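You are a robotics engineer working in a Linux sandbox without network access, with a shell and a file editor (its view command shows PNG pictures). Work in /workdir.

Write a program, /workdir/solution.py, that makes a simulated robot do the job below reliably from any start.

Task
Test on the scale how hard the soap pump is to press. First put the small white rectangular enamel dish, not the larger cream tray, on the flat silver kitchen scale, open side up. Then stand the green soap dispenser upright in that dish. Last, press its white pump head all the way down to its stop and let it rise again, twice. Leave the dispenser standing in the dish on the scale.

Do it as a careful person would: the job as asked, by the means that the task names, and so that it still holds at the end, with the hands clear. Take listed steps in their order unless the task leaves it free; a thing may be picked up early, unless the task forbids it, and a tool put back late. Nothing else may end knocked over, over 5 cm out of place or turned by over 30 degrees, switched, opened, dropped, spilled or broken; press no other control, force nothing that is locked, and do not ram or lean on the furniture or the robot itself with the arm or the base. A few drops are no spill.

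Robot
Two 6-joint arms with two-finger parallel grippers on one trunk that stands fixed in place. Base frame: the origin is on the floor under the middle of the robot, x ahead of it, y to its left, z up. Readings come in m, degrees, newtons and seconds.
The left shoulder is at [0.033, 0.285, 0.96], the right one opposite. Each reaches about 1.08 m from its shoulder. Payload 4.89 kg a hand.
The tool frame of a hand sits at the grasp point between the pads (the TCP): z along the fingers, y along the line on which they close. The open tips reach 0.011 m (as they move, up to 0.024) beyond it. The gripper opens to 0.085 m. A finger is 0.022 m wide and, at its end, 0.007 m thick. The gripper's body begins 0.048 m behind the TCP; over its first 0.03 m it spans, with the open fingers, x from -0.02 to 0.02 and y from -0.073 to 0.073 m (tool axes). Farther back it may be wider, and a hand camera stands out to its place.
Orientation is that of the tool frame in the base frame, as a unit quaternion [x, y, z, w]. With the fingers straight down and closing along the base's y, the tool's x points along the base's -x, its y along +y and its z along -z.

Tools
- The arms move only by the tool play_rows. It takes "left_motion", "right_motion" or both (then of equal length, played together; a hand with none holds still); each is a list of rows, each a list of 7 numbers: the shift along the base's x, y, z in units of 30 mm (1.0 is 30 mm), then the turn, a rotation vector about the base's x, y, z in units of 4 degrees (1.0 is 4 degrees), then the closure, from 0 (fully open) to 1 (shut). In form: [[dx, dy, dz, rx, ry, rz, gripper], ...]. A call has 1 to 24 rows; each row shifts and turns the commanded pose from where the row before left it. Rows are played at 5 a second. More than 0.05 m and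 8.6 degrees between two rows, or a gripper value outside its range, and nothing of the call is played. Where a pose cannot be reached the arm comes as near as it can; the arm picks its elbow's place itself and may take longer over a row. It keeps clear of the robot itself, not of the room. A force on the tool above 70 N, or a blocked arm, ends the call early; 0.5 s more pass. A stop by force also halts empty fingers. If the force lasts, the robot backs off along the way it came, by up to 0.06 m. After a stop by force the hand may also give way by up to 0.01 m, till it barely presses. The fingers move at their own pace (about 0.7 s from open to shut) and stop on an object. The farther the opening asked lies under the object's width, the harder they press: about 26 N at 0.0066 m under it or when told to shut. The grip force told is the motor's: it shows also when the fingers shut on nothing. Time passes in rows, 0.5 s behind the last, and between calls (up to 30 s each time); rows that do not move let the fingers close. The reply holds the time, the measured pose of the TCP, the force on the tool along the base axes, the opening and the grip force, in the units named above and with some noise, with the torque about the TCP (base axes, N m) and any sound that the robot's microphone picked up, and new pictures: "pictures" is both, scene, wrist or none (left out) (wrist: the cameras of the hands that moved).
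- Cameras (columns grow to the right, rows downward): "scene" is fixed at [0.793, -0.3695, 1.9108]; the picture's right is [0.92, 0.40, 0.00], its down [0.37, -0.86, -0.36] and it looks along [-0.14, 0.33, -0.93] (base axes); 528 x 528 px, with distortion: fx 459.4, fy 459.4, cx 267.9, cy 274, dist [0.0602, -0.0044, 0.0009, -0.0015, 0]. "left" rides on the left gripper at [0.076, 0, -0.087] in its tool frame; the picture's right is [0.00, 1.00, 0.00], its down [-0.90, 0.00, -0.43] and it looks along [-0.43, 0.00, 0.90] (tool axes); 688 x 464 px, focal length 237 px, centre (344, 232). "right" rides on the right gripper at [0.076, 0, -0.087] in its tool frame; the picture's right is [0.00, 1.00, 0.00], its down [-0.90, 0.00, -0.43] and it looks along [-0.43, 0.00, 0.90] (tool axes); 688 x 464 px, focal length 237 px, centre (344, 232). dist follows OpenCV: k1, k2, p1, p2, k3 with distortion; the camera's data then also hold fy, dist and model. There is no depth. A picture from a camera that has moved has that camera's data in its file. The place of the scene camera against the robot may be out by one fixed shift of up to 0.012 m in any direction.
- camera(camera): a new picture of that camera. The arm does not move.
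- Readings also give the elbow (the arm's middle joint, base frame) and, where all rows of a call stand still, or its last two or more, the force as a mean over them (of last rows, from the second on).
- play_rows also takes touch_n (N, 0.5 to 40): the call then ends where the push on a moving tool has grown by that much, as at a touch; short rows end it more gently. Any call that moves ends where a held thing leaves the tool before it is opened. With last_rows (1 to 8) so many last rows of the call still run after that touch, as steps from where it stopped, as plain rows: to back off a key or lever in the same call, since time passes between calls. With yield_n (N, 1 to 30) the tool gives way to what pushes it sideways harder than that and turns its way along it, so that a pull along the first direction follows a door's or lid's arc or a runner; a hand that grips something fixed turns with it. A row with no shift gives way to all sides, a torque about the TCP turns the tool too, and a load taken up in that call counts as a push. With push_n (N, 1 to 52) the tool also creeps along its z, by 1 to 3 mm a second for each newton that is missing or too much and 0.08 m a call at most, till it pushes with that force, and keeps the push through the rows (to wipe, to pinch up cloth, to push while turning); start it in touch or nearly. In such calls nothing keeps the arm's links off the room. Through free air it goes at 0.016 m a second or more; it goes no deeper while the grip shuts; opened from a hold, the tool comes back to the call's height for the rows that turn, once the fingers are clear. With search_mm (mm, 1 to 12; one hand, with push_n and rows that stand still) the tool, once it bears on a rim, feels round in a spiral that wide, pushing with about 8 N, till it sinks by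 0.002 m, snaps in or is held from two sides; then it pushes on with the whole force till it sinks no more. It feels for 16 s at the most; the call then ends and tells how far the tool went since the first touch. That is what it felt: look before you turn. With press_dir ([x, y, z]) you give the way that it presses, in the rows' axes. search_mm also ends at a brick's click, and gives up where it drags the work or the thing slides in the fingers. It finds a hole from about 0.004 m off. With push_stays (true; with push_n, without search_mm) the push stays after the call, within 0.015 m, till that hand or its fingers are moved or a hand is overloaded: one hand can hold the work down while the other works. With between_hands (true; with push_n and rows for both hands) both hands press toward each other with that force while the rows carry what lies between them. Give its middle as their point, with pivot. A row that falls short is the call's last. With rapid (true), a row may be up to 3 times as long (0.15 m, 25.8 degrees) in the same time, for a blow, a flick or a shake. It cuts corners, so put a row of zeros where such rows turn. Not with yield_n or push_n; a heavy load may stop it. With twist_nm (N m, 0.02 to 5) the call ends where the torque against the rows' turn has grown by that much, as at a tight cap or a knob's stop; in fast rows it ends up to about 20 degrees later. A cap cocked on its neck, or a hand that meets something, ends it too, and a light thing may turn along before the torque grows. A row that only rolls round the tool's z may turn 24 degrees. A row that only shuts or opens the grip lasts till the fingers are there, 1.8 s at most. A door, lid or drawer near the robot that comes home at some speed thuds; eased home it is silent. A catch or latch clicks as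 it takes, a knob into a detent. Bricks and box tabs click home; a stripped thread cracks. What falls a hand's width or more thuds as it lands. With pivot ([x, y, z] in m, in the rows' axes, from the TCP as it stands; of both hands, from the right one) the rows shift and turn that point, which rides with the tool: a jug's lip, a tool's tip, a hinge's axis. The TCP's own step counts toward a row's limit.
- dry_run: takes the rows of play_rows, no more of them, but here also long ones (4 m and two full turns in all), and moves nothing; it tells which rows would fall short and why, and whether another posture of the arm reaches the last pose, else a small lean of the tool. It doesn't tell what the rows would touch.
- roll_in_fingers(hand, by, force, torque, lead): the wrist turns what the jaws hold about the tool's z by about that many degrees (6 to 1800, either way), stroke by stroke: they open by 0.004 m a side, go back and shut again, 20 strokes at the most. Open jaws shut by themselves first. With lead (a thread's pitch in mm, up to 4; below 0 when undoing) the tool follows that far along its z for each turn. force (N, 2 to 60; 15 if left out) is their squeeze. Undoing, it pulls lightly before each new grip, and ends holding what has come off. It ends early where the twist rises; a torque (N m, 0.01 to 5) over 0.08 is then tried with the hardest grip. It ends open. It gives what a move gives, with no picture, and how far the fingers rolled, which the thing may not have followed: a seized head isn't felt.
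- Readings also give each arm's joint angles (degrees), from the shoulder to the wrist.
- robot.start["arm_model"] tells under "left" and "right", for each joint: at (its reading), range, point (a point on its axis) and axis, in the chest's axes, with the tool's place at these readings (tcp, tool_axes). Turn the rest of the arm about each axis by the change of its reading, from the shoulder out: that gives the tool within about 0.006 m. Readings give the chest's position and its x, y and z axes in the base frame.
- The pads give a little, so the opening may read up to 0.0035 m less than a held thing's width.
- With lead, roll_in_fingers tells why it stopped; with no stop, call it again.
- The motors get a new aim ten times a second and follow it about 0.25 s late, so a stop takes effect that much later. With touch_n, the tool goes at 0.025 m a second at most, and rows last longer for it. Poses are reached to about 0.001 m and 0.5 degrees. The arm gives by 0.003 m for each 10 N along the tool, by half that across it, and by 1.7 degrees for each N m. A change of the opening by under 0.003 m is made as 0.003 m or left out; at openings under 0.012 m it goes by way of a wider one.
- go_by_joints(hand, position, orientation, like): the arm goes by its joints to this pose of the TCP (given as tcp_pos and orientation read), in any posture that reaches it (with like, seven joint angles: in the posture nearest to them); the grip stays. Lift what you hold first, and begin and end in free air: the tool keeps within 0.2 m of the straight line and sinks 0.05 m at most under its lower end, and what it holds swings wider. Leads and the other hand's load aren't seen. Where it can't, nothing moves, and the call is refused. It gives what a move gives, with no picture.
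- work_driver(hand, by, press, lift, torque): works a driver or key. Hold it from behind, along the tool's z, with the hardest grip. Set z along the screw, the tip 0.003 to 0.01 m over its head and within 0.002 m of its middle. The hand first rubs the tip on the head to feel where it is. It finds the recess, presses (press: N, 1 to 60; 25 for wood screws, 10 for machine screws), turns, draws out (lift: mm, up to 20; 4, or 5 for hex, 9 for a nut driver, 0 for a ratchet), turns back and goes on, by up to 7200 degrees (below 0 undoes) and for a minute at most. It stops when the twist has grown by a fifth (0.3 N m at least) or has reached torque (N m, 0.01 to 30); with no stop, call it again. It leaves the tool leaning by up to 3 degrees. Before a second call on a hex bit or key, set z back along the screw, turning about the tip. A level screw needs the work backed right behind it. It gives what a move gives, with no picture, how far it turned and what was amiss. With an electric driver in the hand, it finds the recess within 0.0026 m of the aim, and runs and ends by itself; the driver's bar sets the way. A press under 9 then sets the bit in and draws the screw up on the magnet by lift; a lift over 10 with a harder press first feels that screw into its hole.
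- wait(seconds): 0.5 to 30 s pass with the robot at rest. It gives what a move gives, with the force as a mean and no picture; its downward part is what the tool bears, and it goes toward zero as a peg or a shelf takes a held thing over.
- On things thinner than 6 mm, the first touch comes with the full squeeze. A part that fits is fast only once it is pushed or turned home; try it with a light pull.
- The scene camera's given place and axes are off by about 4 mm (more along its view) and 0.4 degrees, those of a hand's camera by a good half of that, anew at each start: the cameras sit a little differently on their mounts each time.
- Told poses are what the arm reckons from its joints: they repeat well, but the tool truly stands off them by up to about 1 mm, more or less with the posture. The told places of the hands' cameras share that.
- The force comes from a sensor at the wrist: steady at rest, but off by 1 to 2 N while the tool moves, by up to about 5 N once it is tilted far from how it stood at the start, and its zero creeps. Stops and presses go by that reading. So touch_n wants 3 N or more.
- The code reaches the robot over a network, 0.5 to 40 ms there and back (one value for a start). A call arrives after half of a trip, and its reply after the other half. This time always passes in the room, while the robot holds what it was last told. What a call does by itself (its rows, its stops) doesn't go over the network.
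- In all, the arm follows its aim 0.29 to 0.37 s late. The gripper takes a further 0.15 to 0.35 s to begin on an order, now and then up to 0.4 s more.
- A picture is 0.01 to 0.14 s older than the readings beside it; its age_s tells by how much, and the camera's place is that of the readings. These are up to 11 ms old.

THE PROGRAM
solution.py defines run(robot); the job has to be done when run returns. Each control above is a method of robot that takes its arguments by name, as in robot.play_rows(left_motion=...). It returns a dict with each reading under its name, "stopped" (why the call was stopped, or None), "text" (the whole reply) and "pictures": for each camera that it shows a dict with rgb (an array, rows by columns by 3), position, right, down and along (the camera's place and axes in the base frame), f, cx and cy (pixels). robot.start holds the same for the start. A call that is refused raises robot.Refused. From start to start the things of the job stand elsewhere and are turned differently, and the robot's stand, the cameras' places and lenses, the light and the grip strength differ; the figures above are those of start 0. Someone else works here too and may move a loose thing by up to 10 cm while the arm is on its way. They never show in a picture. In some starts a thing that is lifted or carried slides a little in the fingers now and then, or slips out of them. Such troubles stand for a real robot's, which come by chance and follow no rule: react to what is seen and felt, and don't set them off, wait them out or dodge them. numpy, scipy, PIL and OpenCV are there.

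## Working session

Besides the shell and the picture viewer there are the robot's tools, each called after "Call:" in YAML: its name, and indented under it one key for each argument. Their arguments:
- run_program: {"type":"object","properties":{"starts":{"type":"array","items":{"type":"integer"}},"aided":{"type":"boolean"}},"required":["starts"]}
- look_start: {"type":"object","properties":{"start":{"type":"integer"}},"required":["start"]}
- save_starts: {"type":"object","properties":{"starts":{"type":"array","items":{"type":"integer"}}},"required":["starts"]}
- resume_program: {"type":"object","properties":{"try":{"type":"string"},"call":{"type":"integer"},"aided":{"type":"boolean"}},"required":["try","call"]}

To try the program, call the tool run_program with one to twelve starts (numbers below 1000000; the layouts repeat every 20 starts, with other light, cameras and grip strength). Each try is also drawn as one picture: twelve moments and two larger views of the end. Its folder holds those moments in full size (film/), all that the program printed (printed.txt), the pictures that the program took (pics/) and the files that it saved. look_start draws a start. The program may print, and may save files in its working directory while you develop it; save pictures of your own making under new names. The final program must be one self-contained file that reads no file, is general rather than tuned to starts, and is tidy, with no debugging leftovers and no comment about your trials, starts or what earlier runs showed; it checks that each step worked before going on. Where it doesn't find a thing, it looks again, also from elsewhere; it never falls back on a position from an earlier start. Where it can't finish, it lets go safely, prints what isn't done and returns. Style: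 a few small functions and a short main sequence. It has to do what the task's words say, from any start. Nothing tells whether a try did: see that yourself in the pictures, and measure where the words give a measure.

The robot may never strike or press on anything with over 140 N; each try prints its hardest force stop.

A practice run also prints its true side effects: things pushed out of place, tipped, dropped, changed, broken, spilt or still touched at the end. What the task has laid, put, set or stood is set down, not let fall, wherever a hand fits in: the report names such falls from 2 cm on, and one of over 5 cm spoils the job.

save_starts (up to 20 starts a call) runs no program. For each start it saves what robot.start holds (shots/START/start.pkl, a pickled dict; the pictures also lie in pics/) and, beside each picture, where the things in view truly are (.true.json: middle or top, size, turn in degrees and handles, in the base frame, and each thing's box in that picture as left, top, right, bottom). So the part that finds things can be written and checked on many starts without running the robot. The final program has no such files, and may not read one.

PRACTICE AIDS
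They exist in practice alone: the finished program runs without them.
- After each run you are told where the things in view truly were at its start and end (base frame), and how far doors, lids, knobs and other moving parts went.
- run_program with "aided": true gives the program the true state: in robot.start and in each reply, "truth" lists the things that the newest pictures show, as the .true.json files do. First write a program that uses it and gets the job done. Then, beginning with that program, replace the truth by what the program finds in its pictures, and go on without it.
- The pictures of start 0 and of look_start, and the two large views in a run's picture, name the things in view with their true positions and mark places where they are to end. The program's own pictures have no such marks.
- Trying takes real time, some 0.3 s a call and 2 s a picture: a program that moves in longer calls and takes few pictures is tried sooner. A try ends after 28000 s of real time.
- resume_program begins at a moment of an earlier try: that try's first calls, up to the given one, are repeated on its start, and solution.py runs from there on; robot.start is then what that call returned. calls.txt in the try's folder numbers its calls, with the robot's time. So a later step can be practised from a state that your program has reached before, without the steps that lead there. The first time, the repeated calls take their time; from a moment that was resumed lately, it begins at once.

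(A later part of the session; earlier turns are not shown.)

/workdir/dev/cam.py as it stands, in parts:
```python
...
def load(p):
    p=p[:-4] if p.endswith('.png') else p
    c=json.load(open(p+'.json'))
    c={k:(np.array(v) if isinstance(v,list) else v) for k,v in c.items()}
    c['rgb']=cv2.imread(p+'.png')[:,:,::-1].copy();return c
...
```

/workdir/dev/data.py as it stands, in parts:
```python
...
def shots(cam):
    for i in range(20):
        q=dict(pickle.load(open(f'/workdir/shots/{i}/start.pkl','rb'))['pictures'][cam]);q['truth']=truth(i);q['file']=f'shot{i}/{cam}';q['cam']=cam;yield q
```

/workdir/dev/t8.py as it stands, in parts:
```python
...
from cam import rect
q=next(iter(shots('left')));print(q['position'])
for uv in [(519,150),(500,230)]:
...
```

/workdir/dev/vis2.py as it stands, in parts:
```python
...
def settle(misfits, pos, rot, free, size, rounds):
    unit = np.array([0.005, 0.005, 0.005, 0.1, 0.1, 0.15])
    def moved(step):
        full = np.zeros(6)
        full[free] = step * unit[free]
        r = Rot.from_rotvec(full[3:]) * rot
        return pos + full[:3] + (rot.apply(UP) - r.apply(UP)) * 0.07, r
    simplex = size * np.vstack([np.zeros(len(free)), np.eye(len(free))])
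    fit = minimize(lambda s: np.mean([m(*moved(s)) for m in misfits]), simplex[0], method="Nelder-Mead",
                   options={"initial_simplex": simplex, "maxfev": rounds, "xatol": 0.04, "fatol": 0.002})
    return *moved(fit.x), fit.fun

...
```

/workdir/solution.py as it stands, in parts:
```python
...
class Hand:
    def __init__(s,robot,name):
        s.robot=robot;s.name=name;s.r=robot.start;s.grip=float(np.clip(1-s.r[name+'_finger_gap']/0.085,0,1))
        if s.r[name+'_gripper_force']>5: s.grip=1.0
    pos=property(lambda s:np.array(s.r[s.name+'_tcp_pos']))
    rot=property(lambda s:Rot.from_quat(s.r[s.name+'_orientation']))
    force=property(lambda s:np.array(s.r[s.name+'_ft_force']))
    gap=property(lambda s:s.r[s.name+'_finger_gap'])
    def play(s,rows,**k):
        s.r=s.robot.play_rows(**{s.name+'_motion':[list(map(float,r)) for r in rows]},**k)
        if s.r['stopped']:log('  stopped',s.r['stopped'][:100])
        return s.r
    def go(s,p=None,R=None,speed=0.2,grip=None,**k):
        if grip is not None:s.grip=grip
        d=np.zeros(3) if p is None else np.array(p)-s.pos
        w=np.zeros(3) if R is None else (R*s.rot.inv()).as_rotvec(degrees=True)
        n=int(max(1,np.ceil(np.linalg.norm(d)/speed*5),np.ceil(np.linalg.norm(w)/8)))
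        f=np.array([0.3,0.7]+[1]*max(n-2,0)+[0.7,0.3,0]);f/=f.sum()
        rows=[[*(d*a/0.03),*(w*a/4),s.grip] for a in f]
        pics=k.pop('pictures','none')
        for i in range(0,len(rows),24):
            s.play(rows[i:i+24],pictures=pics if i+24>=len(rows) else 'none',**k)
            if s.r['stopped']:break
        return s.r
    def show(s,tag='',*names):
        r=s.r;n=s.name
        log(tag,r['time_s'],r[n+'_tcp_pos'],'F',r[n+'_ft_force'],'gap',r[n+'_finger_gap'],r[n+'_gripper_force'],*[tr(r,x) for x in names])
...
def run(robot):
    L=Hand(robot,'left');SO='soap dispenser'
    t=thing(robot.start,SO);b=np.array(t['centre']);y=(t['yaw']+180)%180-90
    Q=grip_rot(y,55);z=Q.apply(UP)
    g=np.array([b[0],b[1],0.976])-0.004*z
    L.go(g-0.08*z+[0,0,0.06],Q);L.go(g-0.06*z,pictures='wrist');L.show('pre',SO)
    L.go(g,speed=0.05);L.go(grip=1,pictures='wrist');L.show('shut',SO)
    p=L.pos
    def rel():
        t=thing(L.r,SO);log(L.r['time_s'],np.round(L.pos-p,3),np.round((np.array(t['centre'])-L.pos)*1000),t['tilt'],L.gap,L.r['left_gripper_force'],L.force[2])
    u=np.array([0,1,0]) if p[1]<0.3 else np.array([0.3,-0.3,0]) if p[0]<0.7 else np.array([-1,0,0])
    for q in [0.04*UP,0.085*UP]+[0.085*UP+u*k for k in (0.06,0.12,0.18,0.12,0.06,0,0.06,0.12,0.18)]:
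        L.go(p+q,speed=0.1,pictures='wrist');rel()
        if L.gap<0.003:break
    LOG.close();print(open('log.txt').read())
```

View /tmp/a.png

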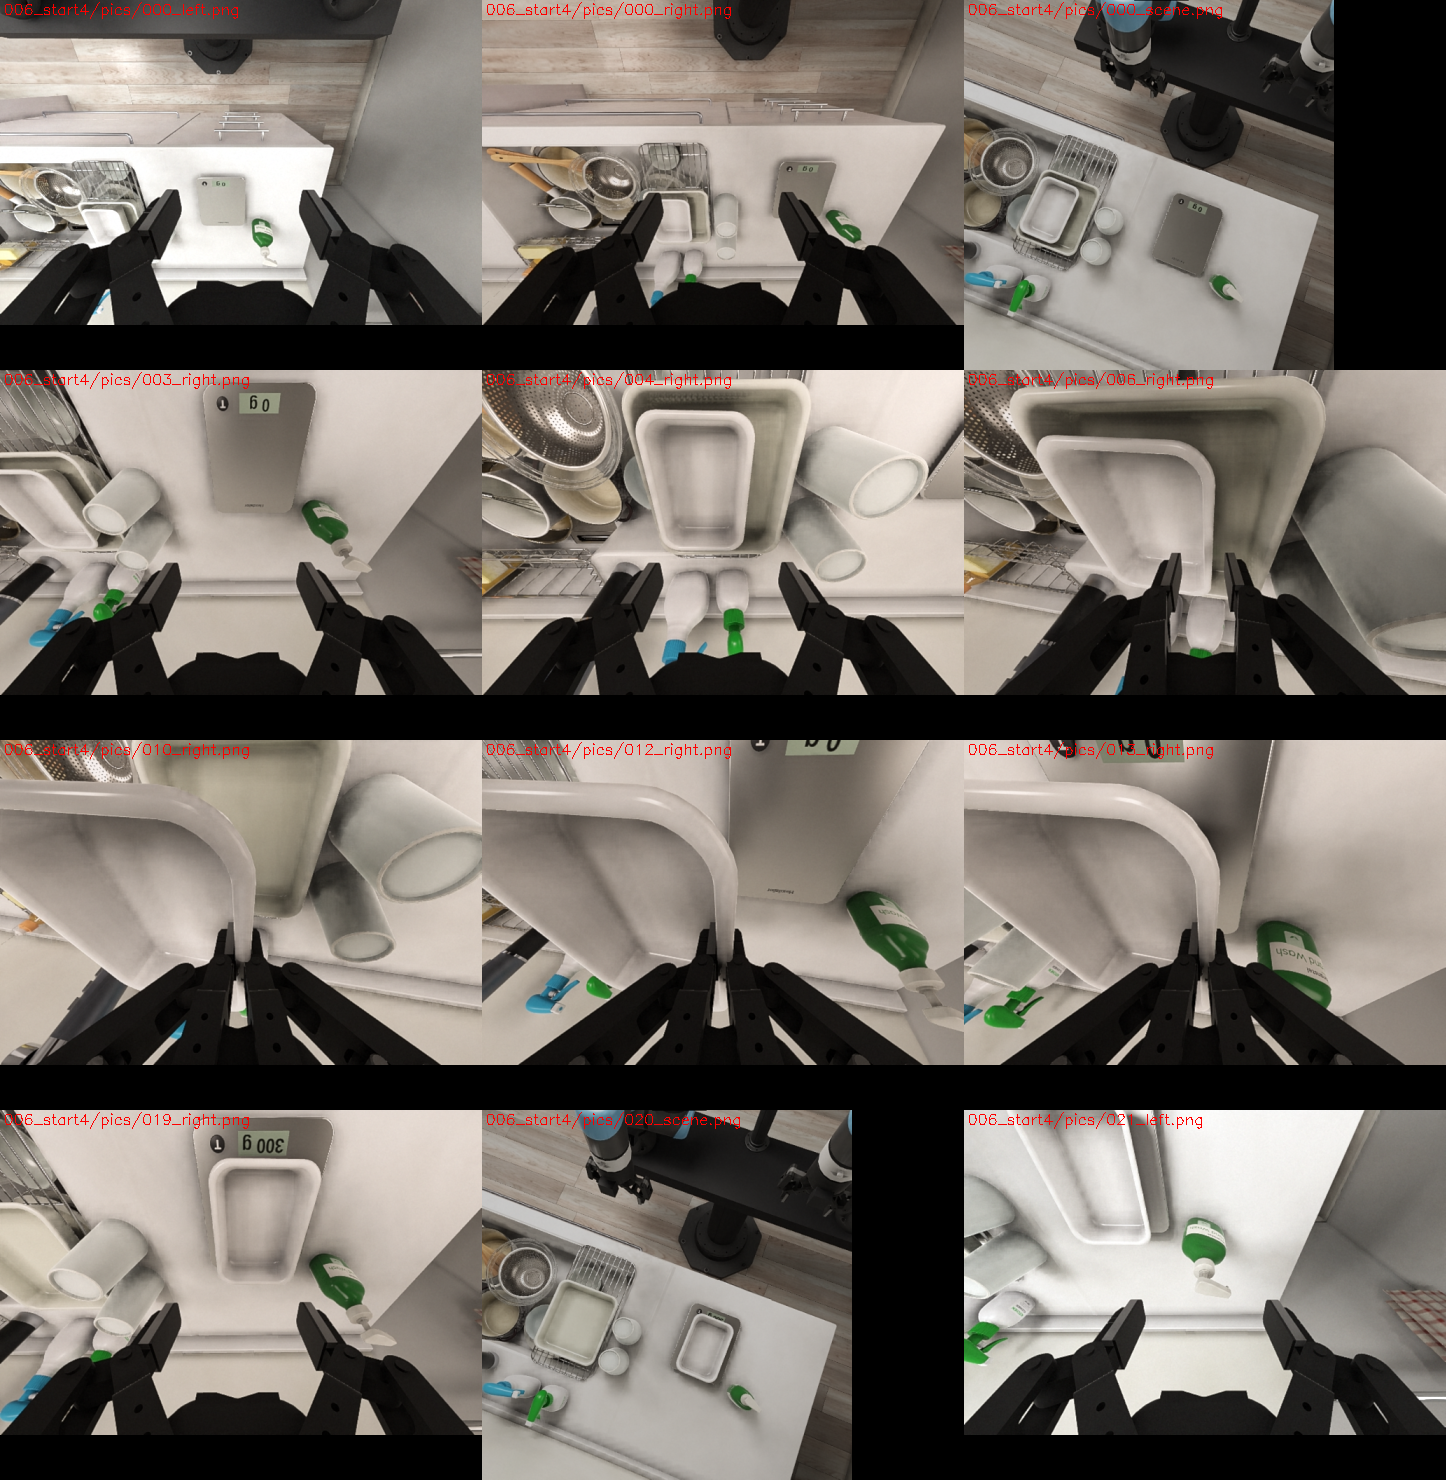

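```bash
mkdir -p /workdir/dev && cd /workdir/dev && cat > core.py <<'E'
"""Put the enamel dish on the scale, stand the soap dispenser in it and press its pump twice.

The right hand moves the dish by one wall; the left hand moves the dispenser by its collar and
presses the pump. Things are found by fitting their shapes to the pictures. Units: m, degrees, N.
"""
from collections import namedtuple

import cv2
import numpy as np
from scipy.optimize import least_squares, minimize
from scipy.spatial.transform import Rotation as Rot

UP = np.array([0.0, 0.0, 1.0])
COUNTER = 0.85
SCALE_TOP = COUNTER + 0.018
DISH_HEIGHT = 0.046
DISH_FLOOR = SCALE_TOP + 0.003
COLLAR, HEAD_TOP = 0.1275, 0.165  # above the dispenser's foot
TIP_REACH = 0.024  # of the shut fingers, beyond the TCP
CLEARANCE = 0.04  # under a carried thing; it allows for a slide in the fingers
LOOK_HEIGHT = COUNTER + 0.24
WORK_AREA = ((0.35, 1.10), (-0.65, 0.65))
LEVEL, ANY = [0, 1, 5], [0, 1, 2, 3, 4, 5]  # what a fit may change of x, y, z and the turns about them
ATTEMPTS = 10

Pose = namedtuple("Pose", "pos rot score")


class Setback(Exception):
    """A step did not work out; the job goes on from what is seen then."""


def require(condition, trouble):
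    if not condition:
        raise Setback(trouble)


# ---------------------------------------------------------------- geometry

def turn(yaw):
    return Rot.from_euler("z", yaw, degrees=True)


def grip_rot(yaw=0, pitch=0, roll=0):
    """The fingers down, the wrist leaning back by pitch and to the right by roll, all turned by yaw."""
    return Rot.from_euler("yxz", [180 - pitch, roll, yaw], degrees=True)


def heading(thing):
    """The direction of a thing's long side, from -90 to 90 degrees."""
    x, y, _ = thing.rot.apply([1, 0, 0])
    return (np.degrees(np.arctan2(y, x)) + 90) % 180 - 90


def tilt(thing):
    return np.degrees(np.arccos(min(thing.rot.apply(UP)[2], 1)))


def apart(a, b):
    return np.hypot(*np.subtract(a[:2], b[:2]))


def at_height(pos, z):
    return np.array([pos[0], pos[1], z])


def project(view, points):
    """The pixels at which a camera sees points of the base frame."""
    d = points - view["position"]
    depth = np.maximum(d @ view["along"], 1e-3)
    x, y = d @ view["right"] / depth, d @ view["down"] / depth
    k1, k2, p1, p2, k3 = view.get("dist", np.zeros(5))
    r2 = np.minimum(x * x + y * y, 2.0)
    gain = 1 + r2 * (k1 + r2 * (k2 + r2 * k3))
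    u = x * gain + 2 * p1 * x * y + p2 * (r2 + 2 * x * x)
    v = y * gain + 2 * p2 * x * y + p1 * (r2 + 2 * y * y)
    return np.stack([view["cx"] + view["f"] * u, view["cy"] + view.get("fy", view["f"]) * v], -1)


def ray(view, pixel):
    """The line of sight through a pixel, scaled to a depth of 1."""
    lens = np.array([[view["f"], 0, view["cx"]], [0, view.get("fy", view["f"]), view["cy"]], [0, 0, 1]])
    flat = cv2.undistortPoints(np.float64([[pixel]]), lens, np.float64(view.get("dist", np.zeros(5))))
    return np.r_[flat.ravel(), 1] @ np.array([view["right"], view["down"], view["along"]])


def sample(view, image, points):
    pixels = np.float32(project(view, points))
    return cv2.remap(image, pixels, None, cv2.INTER_LINEAR, borderMode=cv2.BORDER_REPLICATE)


# ---------------------------------------------------------------- seeing the dish and the scale

def outline(length, width, radius, centre=(0, 0), step=0.003, shade=0):
    """Rows of (point, outward normal, shade) round a rounded rectangle; shade is 1 if it is brighter inside."""
    angles = np.radians(np.arange(0.5, 361))
    normal = np.c_[np.cos(angles), np.sin(angles)]
    ring = centre + np.sign(normal) * [length / 2 - radius, width / 2 - radius] + radius * normal
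    way = np.r_[0, np.cumsum(np.linalg.norm(np.diff(ring, axis=0), axis=1))]
    x, y, nx, ny = (np.interp(np.arange(0, way[-1], step), way, c) for c in (*ring.T, *normal.T))
    return np.c_[x, y, 0 * x, nx, ny, 0 * x, np.full_like(x, shade)]


Shape = namedtuple("Shape", "name parts height yaws min_score")
DISH = Shape("dish", [outline(0.186, 0.128, 0.026, shade=1)], COUNTER + 0.058, 180, 0.74)
TRAY = Shape("tray", [outline(0.228, 0.196, 0.027, shade=1)], COUNTER + 0.047, 180, 0.65)
SCALE = Shape("scale", [outline(0.22, 0.17, 0.02, (-0.018, 0), 0.005),  # body, display, tare button
                        outline(0.024, 0.06, 0.001, (-0.104, 0), 0.002),
                        outline(0.018, 0.018, 0.009, (-0.104, -0.055), 0.001, shade=-1)], SCALE_TOP, 360, 0.62)


def edge_plan(view, height, cell):
    """A level grid over the work area, and the edges seen there as complex numbers of twice their angle."""
    xs, ys = (np.arange(*side, cell) for side in WORK_AREA)
    grid = np.stack(np.broadcast_arrays(xs[:, None], ys[None], height), -1)
    pixels = project(view, grid)
    inside = ((pixels > 0) & (pixels < view["rgb"].shape[1::-1])).all(2)
    plan = sample(view, cv2.GaussianBlur(np.float32(view["rgb"]), (0, 0), 0.6), grid)
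    plan = cv2.GaussianBlur(plan, (0, 0), 0.6)
    slope = (cv2.Sobel(plan, -1, 0, 1) + 1j * cv2.Sobel(plan, -1, 1, 0)) / 8
    return grid, inside * (slope ** 2).sum(2) / ((abs(slope) ** 2).sum(2) + 27)


def rough_poses(view, shape, count=6, cell=0.003):
    """The level poses at which a shape's outlines best match the picture's edges."""
    model = np.vstack(shape.parts)
    grid, edges = edge_plan(view, shape.height, cell)
    half = int(np.linalg.norm(model[:, :2], axis=1).max() / cell) + 1
    best, best_yaw = np.full(edges.shape, -1.0), np.zeros(edges.shape)
    for yaw in range(0, shape.yaws, 3):
        i, j, _ = np.round(turn(yaw).apply(model[:, :3]) / cell).astype(int).T + half
        nx, ny, _ = turn(yaw).apply(model[:, 3:6]).T
        kernel = np.zeros((2 * half + 1, 2 * half + 1), np.complex64)
        np.add.at(kernel, (i, j), (nx + 1j * ny) ** 2 / len(model))
        match = sum(cv2.filter2D(part(edges), -1, part(kernel), borderType=0) for part in (np.real, np.imag))
        best_yaw[match > best] = yaw
        best = np.maximum(best, match)
    best -= 0.5 * cv2.GaussianBlur(abs(edges), (0, 0), 0.015 / cell)  # clutter matches anything
    for _ in range(count):
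        i, j = np.unravel_index(best.argmax(), best.shape)
        yield Pose(grid[i, j], turn(best_yaw[i, j]), best[i, j])
        best[max(i - 3, 0):i + 4, max(j - 3, 0):j + 4] = -1


def nearest_edges(view, image, model, pos, rot, reach):
    """For each point of an outline: the clearest edge across it, how far off that is, and a weight."""
    offsets = np.linspace(-reach - 0.001, reach + 0.001, int(reach / 0.000125) + 9)
    probes = pos + (model[:, None, :3] + offsets[:, None] * model[:, None, 3:6]) @ rot.as_matrix().T
    profile = sample(view, image, probes)
    step, shade = profile[:, :-8] - profile[:, 8:], model[:, 6:]
    contrast = np.where(shade == 0, np.linalg.norm(step, axis=2) / 3 ** 0.5, np.maximum(shade * step.mean(2), 0))
    rows, pick = np.arange(len(model)), (contrast * np.exp(-(offsets[4:-4] / reach) ** 2 / 2)).argmax(1)
    pixels = project(view, probes[:, len(offsets) // 2])
    inside = ((pixels > 2) & (pixels < np.subtract(image.shape[1::-1], 3))).all(1)
    strength = contrast[rows, pick] ** 2
    return probes[rows, pick + 4], offsets[pick + 4], inside * strength / (strength + 9)


def fit_outline(view, shape, start, free):
    """Snap a shape to the edges near a pose; the score is the share of its outlines that is seen."""
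    model, (pos, rot, _) = np.vstack(shape.parts), start
    image = cv2.GaussianBlur(np.float32(view["rgb"]), (0, 0), 0.8)

    def moved(step):
        full = step @ np.eye(6)[free]
        return pos + full[:3], Rot.from_rotvec(full[3:]) * rot

    def misfit(step):
        p, r = moved(step)
        eye, sight = r.inv().apply(view["position"] - p), r.inv().apply(edges - view["position"])
        hit = eye - sight * eye[2] / sight[:, 2:]
        return np.r_[weight * ((hit - model[:, :3]) * model[:, 3:6]).sum(1), 0.003 * step]

    for reach in (0.008, 0.005, 0.003, 0.003):
        edges, _, weight = nearest_edges(view, image, model, pos, rot, reach)
        fit = least_squares(misfit, np.zeros(len(free)), loss="cauchy", f_scale=reach / 5, x_scale="jac", max_nfev=10)
        pos, rot = moved(fit.x)
    found = [nearest_edges(view, image, part, pos, rot, 0.004) for part in shape.parts]
    shares = [np.mean(weight * np.exp(-(offset / 0.002) ** 2)) for _, offset, weight in found]
    return Pose(pos, rot, np.prod(shares) ** (1 / len(shares)))


def spot_outline(view, shape, free=LEVEL):
    """The pose of a shape that fits a picture best, wherever it lies."""
    return max((fit_outline(view, shape, pose, free) for pose in rough_poses(view, shape)), key=lambda p: p.score)


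# ---------------------------------------------------------------- seeing the dispenser

def slab(*sections):
    """Points round oval sections, each given as (height, half length, half width)."""
    angles = np.radians(np.arange(0, 360, 15))
    circle = np.c_[np.cos(angles), np.sin(angles)]
    rings = [np.sign(circle) * abs(circle) ** (1 if a == b else 0.8) * [a, b] for _, a, b in sections]
    return np.c_[np.vstack(rings), np.repeat([z for z, _, _ in sections], len(angles))]


WHITE, LABEL, GREEN = range(3)
BODY, NECK, RING = (0.0395, 0.025), (0.0125, 0.0125), (0.0155, 0.0155)
HEAD = [[x, side * y, z] for x, y in ((0.011, 0.0105), (-0.012, 0.0105), (-0.04, 0.005))
        for side in (-1, 1) for z in (0.155, 0.166)]
PAINTS = [GREEN, LABEL, GREEN, GREEN, GREEN, WHITE, WHITE]
SOLIDS = np.stack([slab((0.004, 0.038, 0.024), (0.030, *BODY)), slab((0.030, *BODY), (0.067, *BODY)),
                   slab((0.067, *BODY), (0.078, *BODY)), slab((0.078, *BODY), (0.110, *NECK)),
                   slab((0.110, *NECK), (0.120, *NECK)), slab((0.120, *RING), (0.135, *RING)), np.tile(HEAD, (4, 1))])


def greenness(view):
    """How green each pixel is, with the picture's colour cast taken out."""
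    rgb = cv2.GaussianBlur(np.float32(view["rgb"]), (0, 0), 0.7)
    grey = rgb[(rgb.max(2) > 70) & (rgb.max(2) < 245)]
    red, green, blue = np.moveaxis(rgb / np.median(grey / grey.mean(1, keepdims=True), axis=0), 2, 0)
    return (green - np.maximum(red, blue)) / (green + 25)


def green_spots(view, near):
    """Places over the counter where something green of the dispenser's size is seen, the nearest first."""
    mask = greenness(view) > 0.22
    drop = COUNTER + 0.06 - view["position"][2]
    bridge = int(0.035 * view["f"] / abs(drop))  # across the label
    count, labels = cv2.connectedComponents(cv2.dilate(np.uint8(mask), np.ones((bridge, bridge))))
    spots = []
    for label in range(1, count):
        pixels = np.argwhere(mask & (labels == label))[:, ::-1]
        sight = ray(view, pixels.mean(0))
        depth = drop / sight[2]
        spot = view["position"] + depth * sight
        inside = all(low < c < high for c, (low, high) in zip(spot, WORK_AREA))
        if inside and depth > 0 and len(pixels) * (depth / view["f"]) ** 2 > 0.0008:
            spots.append(spot)
    return sorted(spots, key=lambda spot: apart(spot, near))


def painter(view, spot):
    """A function that paints the dispenser at a pose and scores that against the green seen round spot."""
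    per_metre = view["f"] / ((spot - view["position"]) @ view["along"])
    zoom = min(2.0, 800 / per_metre)
    side = int(0.26 * per_metre * zoom)
    corner = project(view, spot) * zoom - side / 2
    green, level = (cv2.warpAffine(np.float32(image), np.c_[zoom * np.eye(2), -corner], (side, side))
                    for image in (greenness(view), view["rgb"].max(2)))
    seen = np.clip((green - 0.04) / 0.08, 0, 1)
    blank = (1 - seen) * (level > 45)  # the black fingers may hide anything
    unpainted = seen * np.clip(green / 0.22, 0, 1)
    costs = {LABEL: 0.1 * blank - unpainted, GREEN: blank - unpainted}
    missed, total = unpainted.sum(), max((green > 0.22).sum(), 1)

    def score(pos, rot):
        pixels = (project(view, pos + SOLIDS @ rot.as_matrix().T) * zoom - corner).clip(-999, 999)
        canvas = np.zeros((side, side), np.uint8)
        for paint, solid in zip(PAINTS, np.int32(pixels * 16)):
            cv2.fillConvexPoly(canvas, cv2.convexHull(solid), paint, shift=4)
        return 1 - (missed + sum(cost[canvas == paint].sum() for paint, cost in costs.items())) / total

    return score


def fit_paint(painters, pos, rot, free, stride, rounds):
    """Shift the dispenser, and turn it about its middle, till it best explains the pictures."""
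    def moved(step):
        full = step @ np.diag([0.005, 0.005, 0.005, 0.1, 0.1, 0.15])[free]
        turned = Rot.from_rotvec(full[3:]) * rot
        return pos + full[:3] + 0.07 * (rot.apply(UP) - turned.apply(UP)), turned

    simplex = stride * np.eye(len(free) + 1, len(free), -1)
    fit = minimize(lambda step: -np.mean([score(*moved(step)) for score in painters]), simplex[0], method="Nelder-Mead",
                   options={"initial_simplex": simplex, "maxfev": rounds, "xatol": 0.04, "fatol": 0.002})
    return Pose(*moved(fit.x), -fit.fun)


def refit_dispenser(views, bottle):
    """Refine the dispenser's pose; an upright one is held to the counter or the dish's floor."""
    painters = [painter(view, bottle.pos + 0.06 * bottle.rot.apply(UP)) for view in views]
    if tilt(bottle) > 12:
        return fit_paint(painters, bottle.pos, bottle.rot, ANY, 0.7, 250)
    floor = min((COUNTER, DISH_FLOOR), key=lambda z: abs(z - bottle.pos[2]))
    foot = at_height(bottle.pos + 0.07 * bottle.rot.apply(UP), floor)
    fits = [fit_paint(painters, foot, turn(heading(bottle) + flip), LEVEL, 1, 100) for flip in (0, 180)]
    return max(fits, key=lambda fit: fit.score)


def spot_dispenser(views, spots):
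    """The dispenser's pose, standing or fallen, from pictures that show green towards these spots."""
    sights = [spot - view["position"] for view, spot in zip(views, spots)]
    across = [np.eye(3) - np.outer(sight, sight) / (sight @ sight) for sight in sights]
    middle = np.linalg.lstsq(np.vstack(across), np.hstack([a @ s for a, s in zip(across, spots)]), rcond=None)[0]
    middle[2] = np.clip(middle[2], COUNTER + 0.025, COUNTER + 0.1)
    painters = [painter(view, middle) for view in views]
    turns = [Rot.from_euler("xz", [lean, yaw], degrees=True) for lean in (0, 90) for yaw in range(0, 360, 45)]
    fits = [fit_paint(painters, middle - 0.06 * rot.apply(UP), rot, [0, 1, 2, 5], 2, 60) for rot in turns]
    fits = [fit_paint(painters, pos, rot, ANY, 1.5, 250) for pos, rot, _ in sorted(fits, key=lambda fit: -fit.score)[:4]]
    return refit_dispenser(views, max(fits, key=lambda fit: fit.score))


# ---------------------------------------------------------------- the arms

Load = namedtuple("Load", "name loose min_gap max_gap")  # loose: the closure at which it is free
DISH_WALL = Load("dish", 0.6, 0.0012, 0.0055)
BOTTLE_COLLAR = Load("dispenser", 0.25, 0.027, 0.036)


class Hand:
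    """One arm with its gripper and camera."""

    def __init__(self, robot, name):
        self.robot, self.name, self.reply = robot, name, robot.start
        self.closure = 0.0
        self.load = None  # what it has taken and not yet set down
        self.way_back = []  # poses that lead back to where the load can be set down

    pos = property(lambda self: np.array(self.reply[self.name + "_tcp_pos"]))
    rot = property(lambda self: Rot.from_quat(self.reply[self.name + "_orientation"]))
    gap = property(lambda self: self.reply[self.name + "_finger_gap"])
    push = property(lambda self: self.reply[self.name + "_ft_force"][2])
    holds = property(lambda self: self.load and self.closure == 1 and self.gap > DISH_WALL.min_gap)

    def motion(self, steps):
        rows = [[*(shift / 0.03).tolist(), *(swing / 4).tolist(), self.closure] for shift, swing in steps]
        return {self.name + "_motion": rows}

    def way(self, stops):
        """The shifts and turns that lead from here through the given (position, orientation) stops."""
        stops = [(self.pos, self.rot), *stops]
        return [(q - p, (s * r.inv()).as_rotvec(degrees=True)) for (p, r), (q, s) in zip(stops, stops[1:])]

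    def reaches(self, stops):
        return "fall short" not in self.robot.dry_run(**self.motion(self.way(stops)))["text"]

    def play(self, steps, **options):
        self.reply = self.robot.play_rows(**self.motion(steps), pictures="none", **options)
        return self.reply["stopped"]

    def stay(self, rows, **options):
        return self.play(np.zeros((rows, 2, 3)), **options)

    def grip(self, closure):
        if closure != self.closure:
            self.closure = closure
            self.stay(4)

    def move(self, pos, rot=None, speed=0.2, **options):
        """Move straight, starting and ending softly; tells why the move was stopped, if it was."""
        (shift, swing), = self.way([(pos, self.rot if rot is None else rot)])
        rows = max(np.linalg.norm(shift) * 5 / speed, np.linalg.norm(swing) / 7)
        pace = np.array([0.3, 0.7, *[1] * int(np.clip(rows - 1, 0, 19)), 0.7, 0.3, 0])
        return self.play([(shift * share, swing * share) for share in pace / pace.sum()], **options)

    def go(self, pos, rot=None, speed=0.2, **options):
        """Move, and check that the hand got there with whatever it carries."""
        held = self.holds
        stopped = self.move(pos, rot, speed, **options)
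        require(self.holds or not held, f"the {held and self.load.name} slipped out of the fingers")
        require(not stopped and np.linalg.norm(self.pos - pos) < 0.015, f"the {self.name} hand did not get through")

    def picture(self, camera=None):
        camera = camera or self.name
        return self.robot.camera(camera=camera)["pictures"][camera]

    def look_at(self, spot, aside=0.0):
        """A picture from over a spot, with the open hand clear of all that stands on the counter."""
        if self.pos[2] < LOOK_HEIGHT - 0.01:
            self.move(at_height(self.pos, LOOK_HEIGHT), speed=0.1)
        self.closure = 0.0
        pos = np.array([np.clip(spot[0] - 0.045, 0.42, 0.8), spot[1] + aside, LOOK_HEIGHT])
        require(not self.move(pos, grip_rot(0, 15)), f"the {self.name} hand did not get through")
        return self.picture()

    def park(self):
        pos = np.array([0.4, 0.4 if self.name == "left" else -0.4, 1.22])
        if np.linalg.norm(self.pos - pos) > 0.02:
            self.move(at_height(self.pos, max(self.pos[2], LOOK_HEIGHT + 0.02)), speed=0.1)
            self.closure = 0.0
            self.move(pos, grip_rot())

    def take(self, load, pos, rot):
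        """Go in between the fingers' rest and pos, shut them and check what they hold."""
        self.grip(load.loose)
        self.go(pos, rot, 0.025, touch_n=6)
        self.grip(1.0)
        if not load.min_gap < self.gap < load.max_gap:
            self.release(load)
            raise Setback(f"the fingers did not get the {load.name}")
        self.load, self.way_back = load, [(pos, rot)]

    def carry(self, pos, rot=None, speed=0.08):
        self.way_back.append((self.pos, self.rot))
        self.go(pos, rot, speed)

    def set_down(self, height, leeway=np.inf):
        """Lower the load till it bears, which should be with the TCP at about this height, and let go."""
        touched = self.move(at_height(self.pos, height - 0.012), speed=0.025, touch_n=4)
        require(self.holds, f"the {self.load.name} slipped out of the fingers")
        require(touched and self.pos[2] < height + leeway, f"the {self.load.name} did not come to rest where it should")
        self.move(self.pos - 0.001 * UP)
        self.release(self.load)
        self.load = None

    def release(self, load):
        self.grip(load.loose)
        self.move(self.pos - 0.06 * self.rot.apply(UP), speed=0.06)


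def withdraw(hand):
    """Set down what the hand still holds where it came from, and get the hand clear."""
    try:
        if hand.holds:
            place, *way = hand.way_back
            for pos, rot in way[:0:-1]:
                hand.go(pos, rot, 0.08)
            hand.go(place[0] + CLEARANCE * UP, place[1], 0.08)
            hand.set_down(place[0][2])
    except (Setback, hand.robot.Refused) as trouble:
        print(f"While withdrawing: {trouble}.")
    if hand.holds:
        hand.move(at_height(hand.pos, COUNTER + 0.03), speed=0.025, touch_n=4)
        hand.release(hand.load)
    hand.park()


# ---------------------------------------------------------------- finding things

def search_spots(hand):
    """Places over the hand's part of the counter from which to look for something."""
    side = 1 if hand.name == "left" else -1
    return [np.array([x, side * y, COUNTER]) for y in (0.3, 0.1, -0.08) for x in (0.6, 0.8)]


def find_outline(hand, shape, free, near=None):
    """Find the dish or the scale from close by; gives its pose and the picture."""
    if near is None:
        near = spot_outline(hand.picture("scene"), shape).pos
    for spot in [near, *search_spots(hand)]:
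        for _ in range(3):
            view = hand.look_at(spot)
            thing = spot_outline(view, shape, free)
            if apart(thing.pos, spot) < 0.04 or thing.score < shape.min_score - 0.15:
                break
            spot = thing.pos
        if thing.score > shape.min_score:
            return thing, view
    raise Setback(f"the {shape.name} was not found")


def find_dispenser(hand, near, overview=True):
    """Find the dispenser in two pictures from close by, beginning with the green that is nearest to a place."""
    first = green_spots(hand.picture("scene"), near)[:1] if overview else [near]
    for spot in first + search_spots(hand):
        for _ in range(3):
            views = [hand.look_at(spot, aside) for aside in (0.05, -0.05)]
            spots = [found for view in views for found in green_spots(view, near)[:1]]
            if len(spots) < 2:
                break
            if apart(spots[1], spot) < 0.07:
                bottle = spot_dispenser(views, spots)
                if bottle.score > 0.6:
                    return bottle
            spot = spots[1]
    raise Setback("the dispenser was not found")


def on_scale(dish, scale):
    return apart(dish.pos, scale.pos) < 0.02 and tilt(dish) < 5 and abs(dish.pos[2] - SCALE_TOP - DISH_HEIGHT) < 0.01


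def in_dish(bottle, dish):
    return apart(bottle.pos, dish.pos) < 0.02 and tilt(bottle) < 1 and bottle.pos[2] > SCALE_TOP


# ---------------------------------------------------------------- the dish

def wall_grip(dish, side):
    """The TCP's pose on the left (1) or right (-1) long wall of the dish, leaning as that wall does."""
    frame = dish.rot if dish.rot.apply([1, 0, 0])[0] > 0 else dish.rot * turn(180)
    return dish.pos + frame.apply([0, 0.054 * side, -0.014]), frame * grip_rot(0, 18, -10 * side)


def free_side(view, dish):
    """The wall of the dish that has room for a finger between it and the tray."""
    tray = spot_outline(view, TRAY)
    room = turn(-heading(dish)).apply(tray.pos - dish.pos)[1]
    return -1 if tray.score > TRAY.min_score and -0.06 < room < -0.01 else 1


def take_dish(hand, dish, side):
    pos, rot = wall_grip(dish, side)
    hand.closure = DISH_WALL.loose
    hand.go(pos - 0.08 * rot.apply(UP) + 0.05 * UP, rot)
    hand.go(pos - 0.08 * rot.apply(UP), rot, 0.08)
    seen = fit_outline(hand.picture(), DISH, dish, ANY)
    require(seen.score > 0.6 and apart(seen.pos, dish.pos) < 0.008, "the dish has moved")
    hand.take(DISH_WALL, pos, rot)


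def put_dish_on_scale(hand, scale):
    """Gives the pose of the dish once it is seen to stand on the scale."""
    dish, view = find_outline(hand, DISH, ANY)
    if hand.load or not on_scale(dish, scale):
        side = free_side(view, dish)
        take_dish(hand, dish, side)
        goal, rot = wall_grip(Pose(scale.pos + DISH_HEIGHT * UP, scale.rot, 1), side)
        over_cups = COUNTER + 0.15 + CLEARANCE
        hand.carry(at_height(hand.pos, over_cups))
        hand.carry(at_height(goal, over_cups) - [0, 0.03, 0], rot, 0.1)
        hand.carry(goal + CLEARANCE * UP)
        hand.set_down(goal[2], leeway=0.03)
        dish, _ = find_outline(hand, DISH, ANY, scale.pos)
        require(on_scale(dish, scale), "the dish does not stand squarely on the scale")
    hand.park()
    return dish


# ---------------------------------------------------------------- the dispenser

def collar_grip(bottle, twist, pitch):
    """The TCP's pose on the collar of the upright dispenser, the palm just clear of the pump head."""
    rot = grip_rot(heading(bottle) + twist, pitch)
    lean = np.radians(abs(pitch))
    back = 0.0385 * np.cos(lean) + 0.04 * np.sin(lean) - 0.042
    return bottle.pos + COLLAR * UP - back * rot.apply(UP), rot


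def take_dispenser(hand, bottle):
    """Grip the collar across the nozzle, as upright as the arm's reach allows; gives the pose last seen."""
    for pitch, twist in [(0, 0)] + [(p, t) for p in (20, -20, 30, -30) for t in (0, 25, -25)]:
        pos, rot = collar_grip(bottle, twist, pitch)
        above = pos - 0.075 * rot.apply(UP)
        if hand.reaches([(above + 0.03 * UP, rot), (pos, rot), (pos + CLEARANCE * UP, rot)]):
            break
    else:
        raise Setback("the dispenser is out of reach")
    hand.go(above + 0.03 * UP, rot)
    hand.go(above, rot, 0.08)
    seen = refit_dispenser([hand.picture()], bottle)
    require(seen.score > 0.6 and apart(seen.pos, bottle.pos) < 0.012, "the dispenser has moved")
    hand.take(BOTTLE_COLLAR, pos + seen.pos - bottle.pos, rot)
    return bottle._replace(pos=seen.pos)


def carry_dispenser(hand, bottle, goal, yaw):
    """Stand the held dispenser on goal with its long side along yaw; it stays low till it is near there."""
    spin = turn(yaw - heading(bottle))
    offset, rot = spin.apply(hand.pos - bottle.pos), spin * hand.rot
    over_rim = SCALE_TOP + DISH_HEIGHT + CLEARANCE
    edge = bottle.pos + (goal - bottle.pos) * max(1 - 0.19 / apart(bottle.pos, goal), 0)
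    hand.carry(hand.pos + CLEARANCE * UP, speed=0.05)
    if apart(edge, bottle.pos) > 0.02:
        hand.carry(at_height(edge, COUNTER + CLEARANCE) + offset, rot, 0.06)
        hand.way_back = [(at_height(edge, COUNTER) + offset, rot)] * 2
        require(hand.gap > BOTTLE_COLLAR.min_gap, "the dispenser slid off its collar")
    hand.carry(at_height(hand.pos, over_rim + offset[2]), speed=0.05)
    hand.carry(at_height(goal, over_rim) + offset, rot, 0.06)
    hand.set_down(goal[2] + offset[2], leeway=CLEARANCE + 0.002)


def stand_in_dish(hand, dish):
    """Gives the pose of the dispenser once it is seen to stand in the dish."""
    bottle = find_dispenser(hand, dish.pos)
    require(tilt(bottle) < 1, "the dispenser has fallen")
    if hand.load or not in_dish(bottle, dish):
        bottle = take_dispenser(hand, bottle)
        carry_dispenser(hand, bottle, at_height(dish.pos, DISH_FLOOR), heading(dish))
        bottle = find_dispenser(hand, dish.pos, overview=False)
        require(in_dish(bottle, dish), "the dispenser does not stand in the dish")
    return bottle


def press_pump(hand, bottle):
    """One stroke with the shut fingertips, harder till the head sinks no more; gives the force that got it there."""
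    top, rot = bottle.pos + (HEAD_TOP + TIP_REACH) * UP, grip_rot(heading(bottle))
    hand.go(top + 0.02 * UP, rot)
    seen = refit_dispenser([hand.picture()], bottle)
    require(seen.score > 0.6 and apart(seen.pos, bottle.pos) < 0.008, "the dispenser has moved")
    hand.grip(1.0)
    hand.go(top + 0.006 * UP)
    idle = hand.push
    require(hand.move(top - 0.008 * UP, speed=0.01, touch_n=3), "the fingertips missed the pump head")
    touch, depth = hand.pos, 0.0
    for force in range(12, 36, 4):
        hand.stay(8, push_n=force)
        before, depth = depth, touch[2] - hand.pos[2]
        if depth > 0.009 and depth - before < 0.0004:
            break
    at_stop = 0.009 < depth < 0.018 and depth - before < 0.0004
    for _ in range(2):
        hand.move(touch - 0.001 * UP, speed=0.02)
    hand.stay(3)
    risen = hand.push - idle > 1
    hand.move(top + 0.02 * UP, speed=0.04)
    require(at_stop and risen, "the pump head did not make a full stroke")
    return force - 4


def check_result(hand, scale):
    dish, _ = find_outline(hand, DISH, ANY, scale.pos)
    require(on_scale(dish, scale), "the dish is no longer on the scale")
    require(in_dish(find_dispenser(hand, dish.pos, overview=False), dish), "the dispenser is no longer in the dish")


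def run(robot):
    left, right = Hand(robot, "left"), Hand(robot, "right")
    scale, forces = None, []
    for _ in range(ATTEMPTS):
        try:
            undone = "the dish onto the scale, the dispenser into it, the strokes"
            left.park()
            right.park()
            scale = scale or find_outline(right, SCALE, LEVEL)[0]
            dish = put_dish_on_scale(right, scale)
            undone = "the dispenser into the dish, the strokes"
            bottle = stand_in_dish(left, dish)
            while len(forces) < 2:
                undone = f"{2 - len(forces)} of the two strokes"
                forces.append(press_pump(left, bottle))
            undone = "the last check"
            check_result(left, scale)
            left.park()
            print(f"Done. The pump reached its stop at no more than {max(forces)} N.")
            return
        except (Setback, robot.Refused) as trouble:
            print(f"Setback: {trouble}.")
            withdraw(left)
            withdraw(right)
    print(f"Not done: {undone}.")
E
cat > wrap.py <<'E'


# ======================================================== development wrapper
import pickle as _pk, time as _t, traceback as _tb
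_LOG = open('log.txt', 'w')
_T = {}
def log(*a): print(*a, file=_LOG, flush=True)
def _mm(v): return np.round(np.asarray(v) * 1000).astype(int).tolist()
class Rec:
    def __init__(s, robot):
        s._r = robot; s.start = robot.start; s.Refused = robot.Refused; s.n = 0; s.note(robot.start)
    def note(s, r):
        for t in r.get('truth', []): _T[t['name']] = t
    def __getattr__(s, a):
        f = getattr(s._r, a)
        def g(*x, **k):
            r = f(*x, **k); s.n += 1; s.note(r)
            for c, p in (r.get('pictures') or {}).items():
                q = dict(p); q['png'] = cv2.imencode('.png', q.pop('rgb'))[1]; q['cam'] = c
                q['reply'] = {k: v for k, v in r.items() if k != 'pictures'}
                _pk.dump(q, open(f'rec_{s.n:03d}_{c}.pkl', 'wb'))
                b, d = _T.get('soap dispenser', {}), _T.get('white enamel dish', {})
                log(f'{s.n:3d} pic {c}', 'B', b.get('centre'), b.get('yaw'), b.get('tilt'), 'D', d.get('centre'), d.get('yaw'), d.get('tilt'))
            if a == 'play_rows':
                h = 'left' if 'left_motion' in k else 'right'
                o = {x: y for x, y in k.items() if 'motion' not in x and x != 'pictures'}
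                snd = [v for x, v in r.items() if 'sound' in x or 'heard' in x]
                log(f'{s.n:3d} {r["time_s"]:.0f}s {h[0]}', _mm(r[h + '_tcp_pos']), 'F', r[h + '_ft_force'], 'g', r[h + '_finger_gap'], o or '', (r['stopped'] or '')[:90], snd or '')
            if a == 'dry_run': log(f'{s.n:3d} dry', r['text'][:110])
            return r
        return g
def _err(name, p):
    t = _T.get({'dish': 'white enamel dish', 'scale': 'kitchen scale pan', 'bottle': 'soap dispenser'}.get(name))
    o = f'{name} {_mm(p.pos)} h{heading(p):.0f} t{tilt(p):.0f} s{p.score:.2f}'
    if t:
        c = p.pos + p.rot.apply(UP) * {'dish': -0.023, 'scale': 0, 'bottle': 0.0685}[name]
        y = t['yaw'] + (0 if name == 'bottle' else 90)
        o += f' ERR {_mm(c - t.get("centre", t.get("top")))} y{(heading(p) - y + 90) % 180 - 90:.0f} tt{t.get("tilt")}'
    return o
def _spy(fn, name, depth=[0]):
    f = globals()[fn]
    def g(*a, **k):
        depth[0] += 1
        try: p = f(*a, **k)
        finally: depth[0] -= 1
        if not depth[0]: log('     ', fn, _err(name or a[1].name, p))
        return p
    globals()[fn] = g
for _f, _n in (('spot_outline', None), ('fit_outline', None), ('spot_dispenser', 'bottle'), ('refit_dispenser', 'bottle')): _spy(_f, _n)
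_req = require
def require(c, t):
    if not c: log('!!!!', t)
    _req(c, t)
_run = run
def run(robot):
    t0 = _t.process_time()
    try: _main(Rec(robot))
    except Exception: log(_tb.format_exc()); raise
    log('cpu', _t.process_time() - t0)
_main = _run
E
cat > build.sh <<'E'
#!/bin/sh
cd /workdir/dev; cat core.py wrap.py "$@" > ../solution.py
E
chmod +x build.sh; ./build.sh
cat > t9.py <<'E'
from core import *;from data import *;import time
def e(p,t):
    return f"{np.round((p.pos+0.0685*p.rot.apply(UP)-t['centre'])*1000).astype(int)} y{(heading(p)-t['yaw']+90)%180-90:.0f} t{tilt(p):.0f}/{t['tilt']} s{p.score:.2f}"
for d in sorted(glob.glob('/workdir/runs/006*')):
    v=[rec(f'{d}/rec_{k:03d}_left.pkl') for k in (16,17)];t=v[0]['truth']['soap dispenser']
    t0=time.time();sp=[green_spots(x,t['centre'])[0] for x in v];p=spot_dispenser(v,sp)
    print(d[-6:],e(p,t),e(refit_dispenser(v[1:],p),t),round(time.time()-t0,1))
    q=rec(f'{d}/rec_005_right.pkl');t=q['truth']['white enamel dish'];c=np.array(t['centre'])+0.023*UP
    p=fit_outline(q,DISH,Pose(c+0.003,turn(0),0),ANY);print('   pregrasp dish',np.round((p.pos-c)*1000),round(tilt(p),1),round(p.score,2))
for q in shots('scene'):
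    t=q['truth']['soap dispenser'];s=green_spots(q,np.array(q['truth']['kitchen scale pan']['top']))
    print(len(s),np.round((s[0]-t['centre'])*1000)[:2],end=' ')
E
python3 t9.py
```

```text
start2 [0 1 0] y0 t0/0 s0.81 [0 1 0] y0 t0/0 s0.86 0.7
   pregrasp dish [-4.  2.  2.] 0.9 0.76
start4 [ 0 -1  0] y1 t0/0 s0.88 [ 0 -1  0] y1 t0/0 s0.93 0.7
   pregrasp dish [ 1. -0.  3.] 0.6 0.87
start5 [ 0 -1  0] y2 t0/0 s0.72 [1 0 0] y1 t0/0 s0.81 0.7
   pregrasp dish [ 0.  1. -1.] 0.3 0.87
start6 [ 1 -1  0] y1 t0/0 s0.84 [ 2 -2  0] y-1 t0/0 s0.85 0.7
   pregrasp dish [-0.  1. -0.] 0.5 0.86
start7 [2 0 0] y1 t0/0 s0.81 [ 2 -1  0] y0 t0/0 s0.83 0.7
   pregrasp dish [ 1.  1. -0.] 0.3 0.86
start8 [-2 -2  0] y2 t0/0 s0.86 [-2 -3  0] y0 t0/0 s0.92 0.7
   pregrasp dish [0. 3. 0.] 0.5 0.86
2 [ 11. -28.] 2 [-14. -16.] 2 [-16.  -6.] 2 [10. -5.] 2 [  4. -12.] 2 [-5. -0.] 2 [ 7. -8.] 2 [-5.  2.] 2 [-12. -19.] 2 [ 8. 14.] 2 [ -5. -27.] 2 [  0. -12.] 2 [-7. -1.] 2 [  8. -14.] 1 [ 14. -25.] 1 [-2. -3.] 2 [ 2. -5.] 2 [-2.  3.] 2 [0. 1.] 1 [ 13. -17.] 
```

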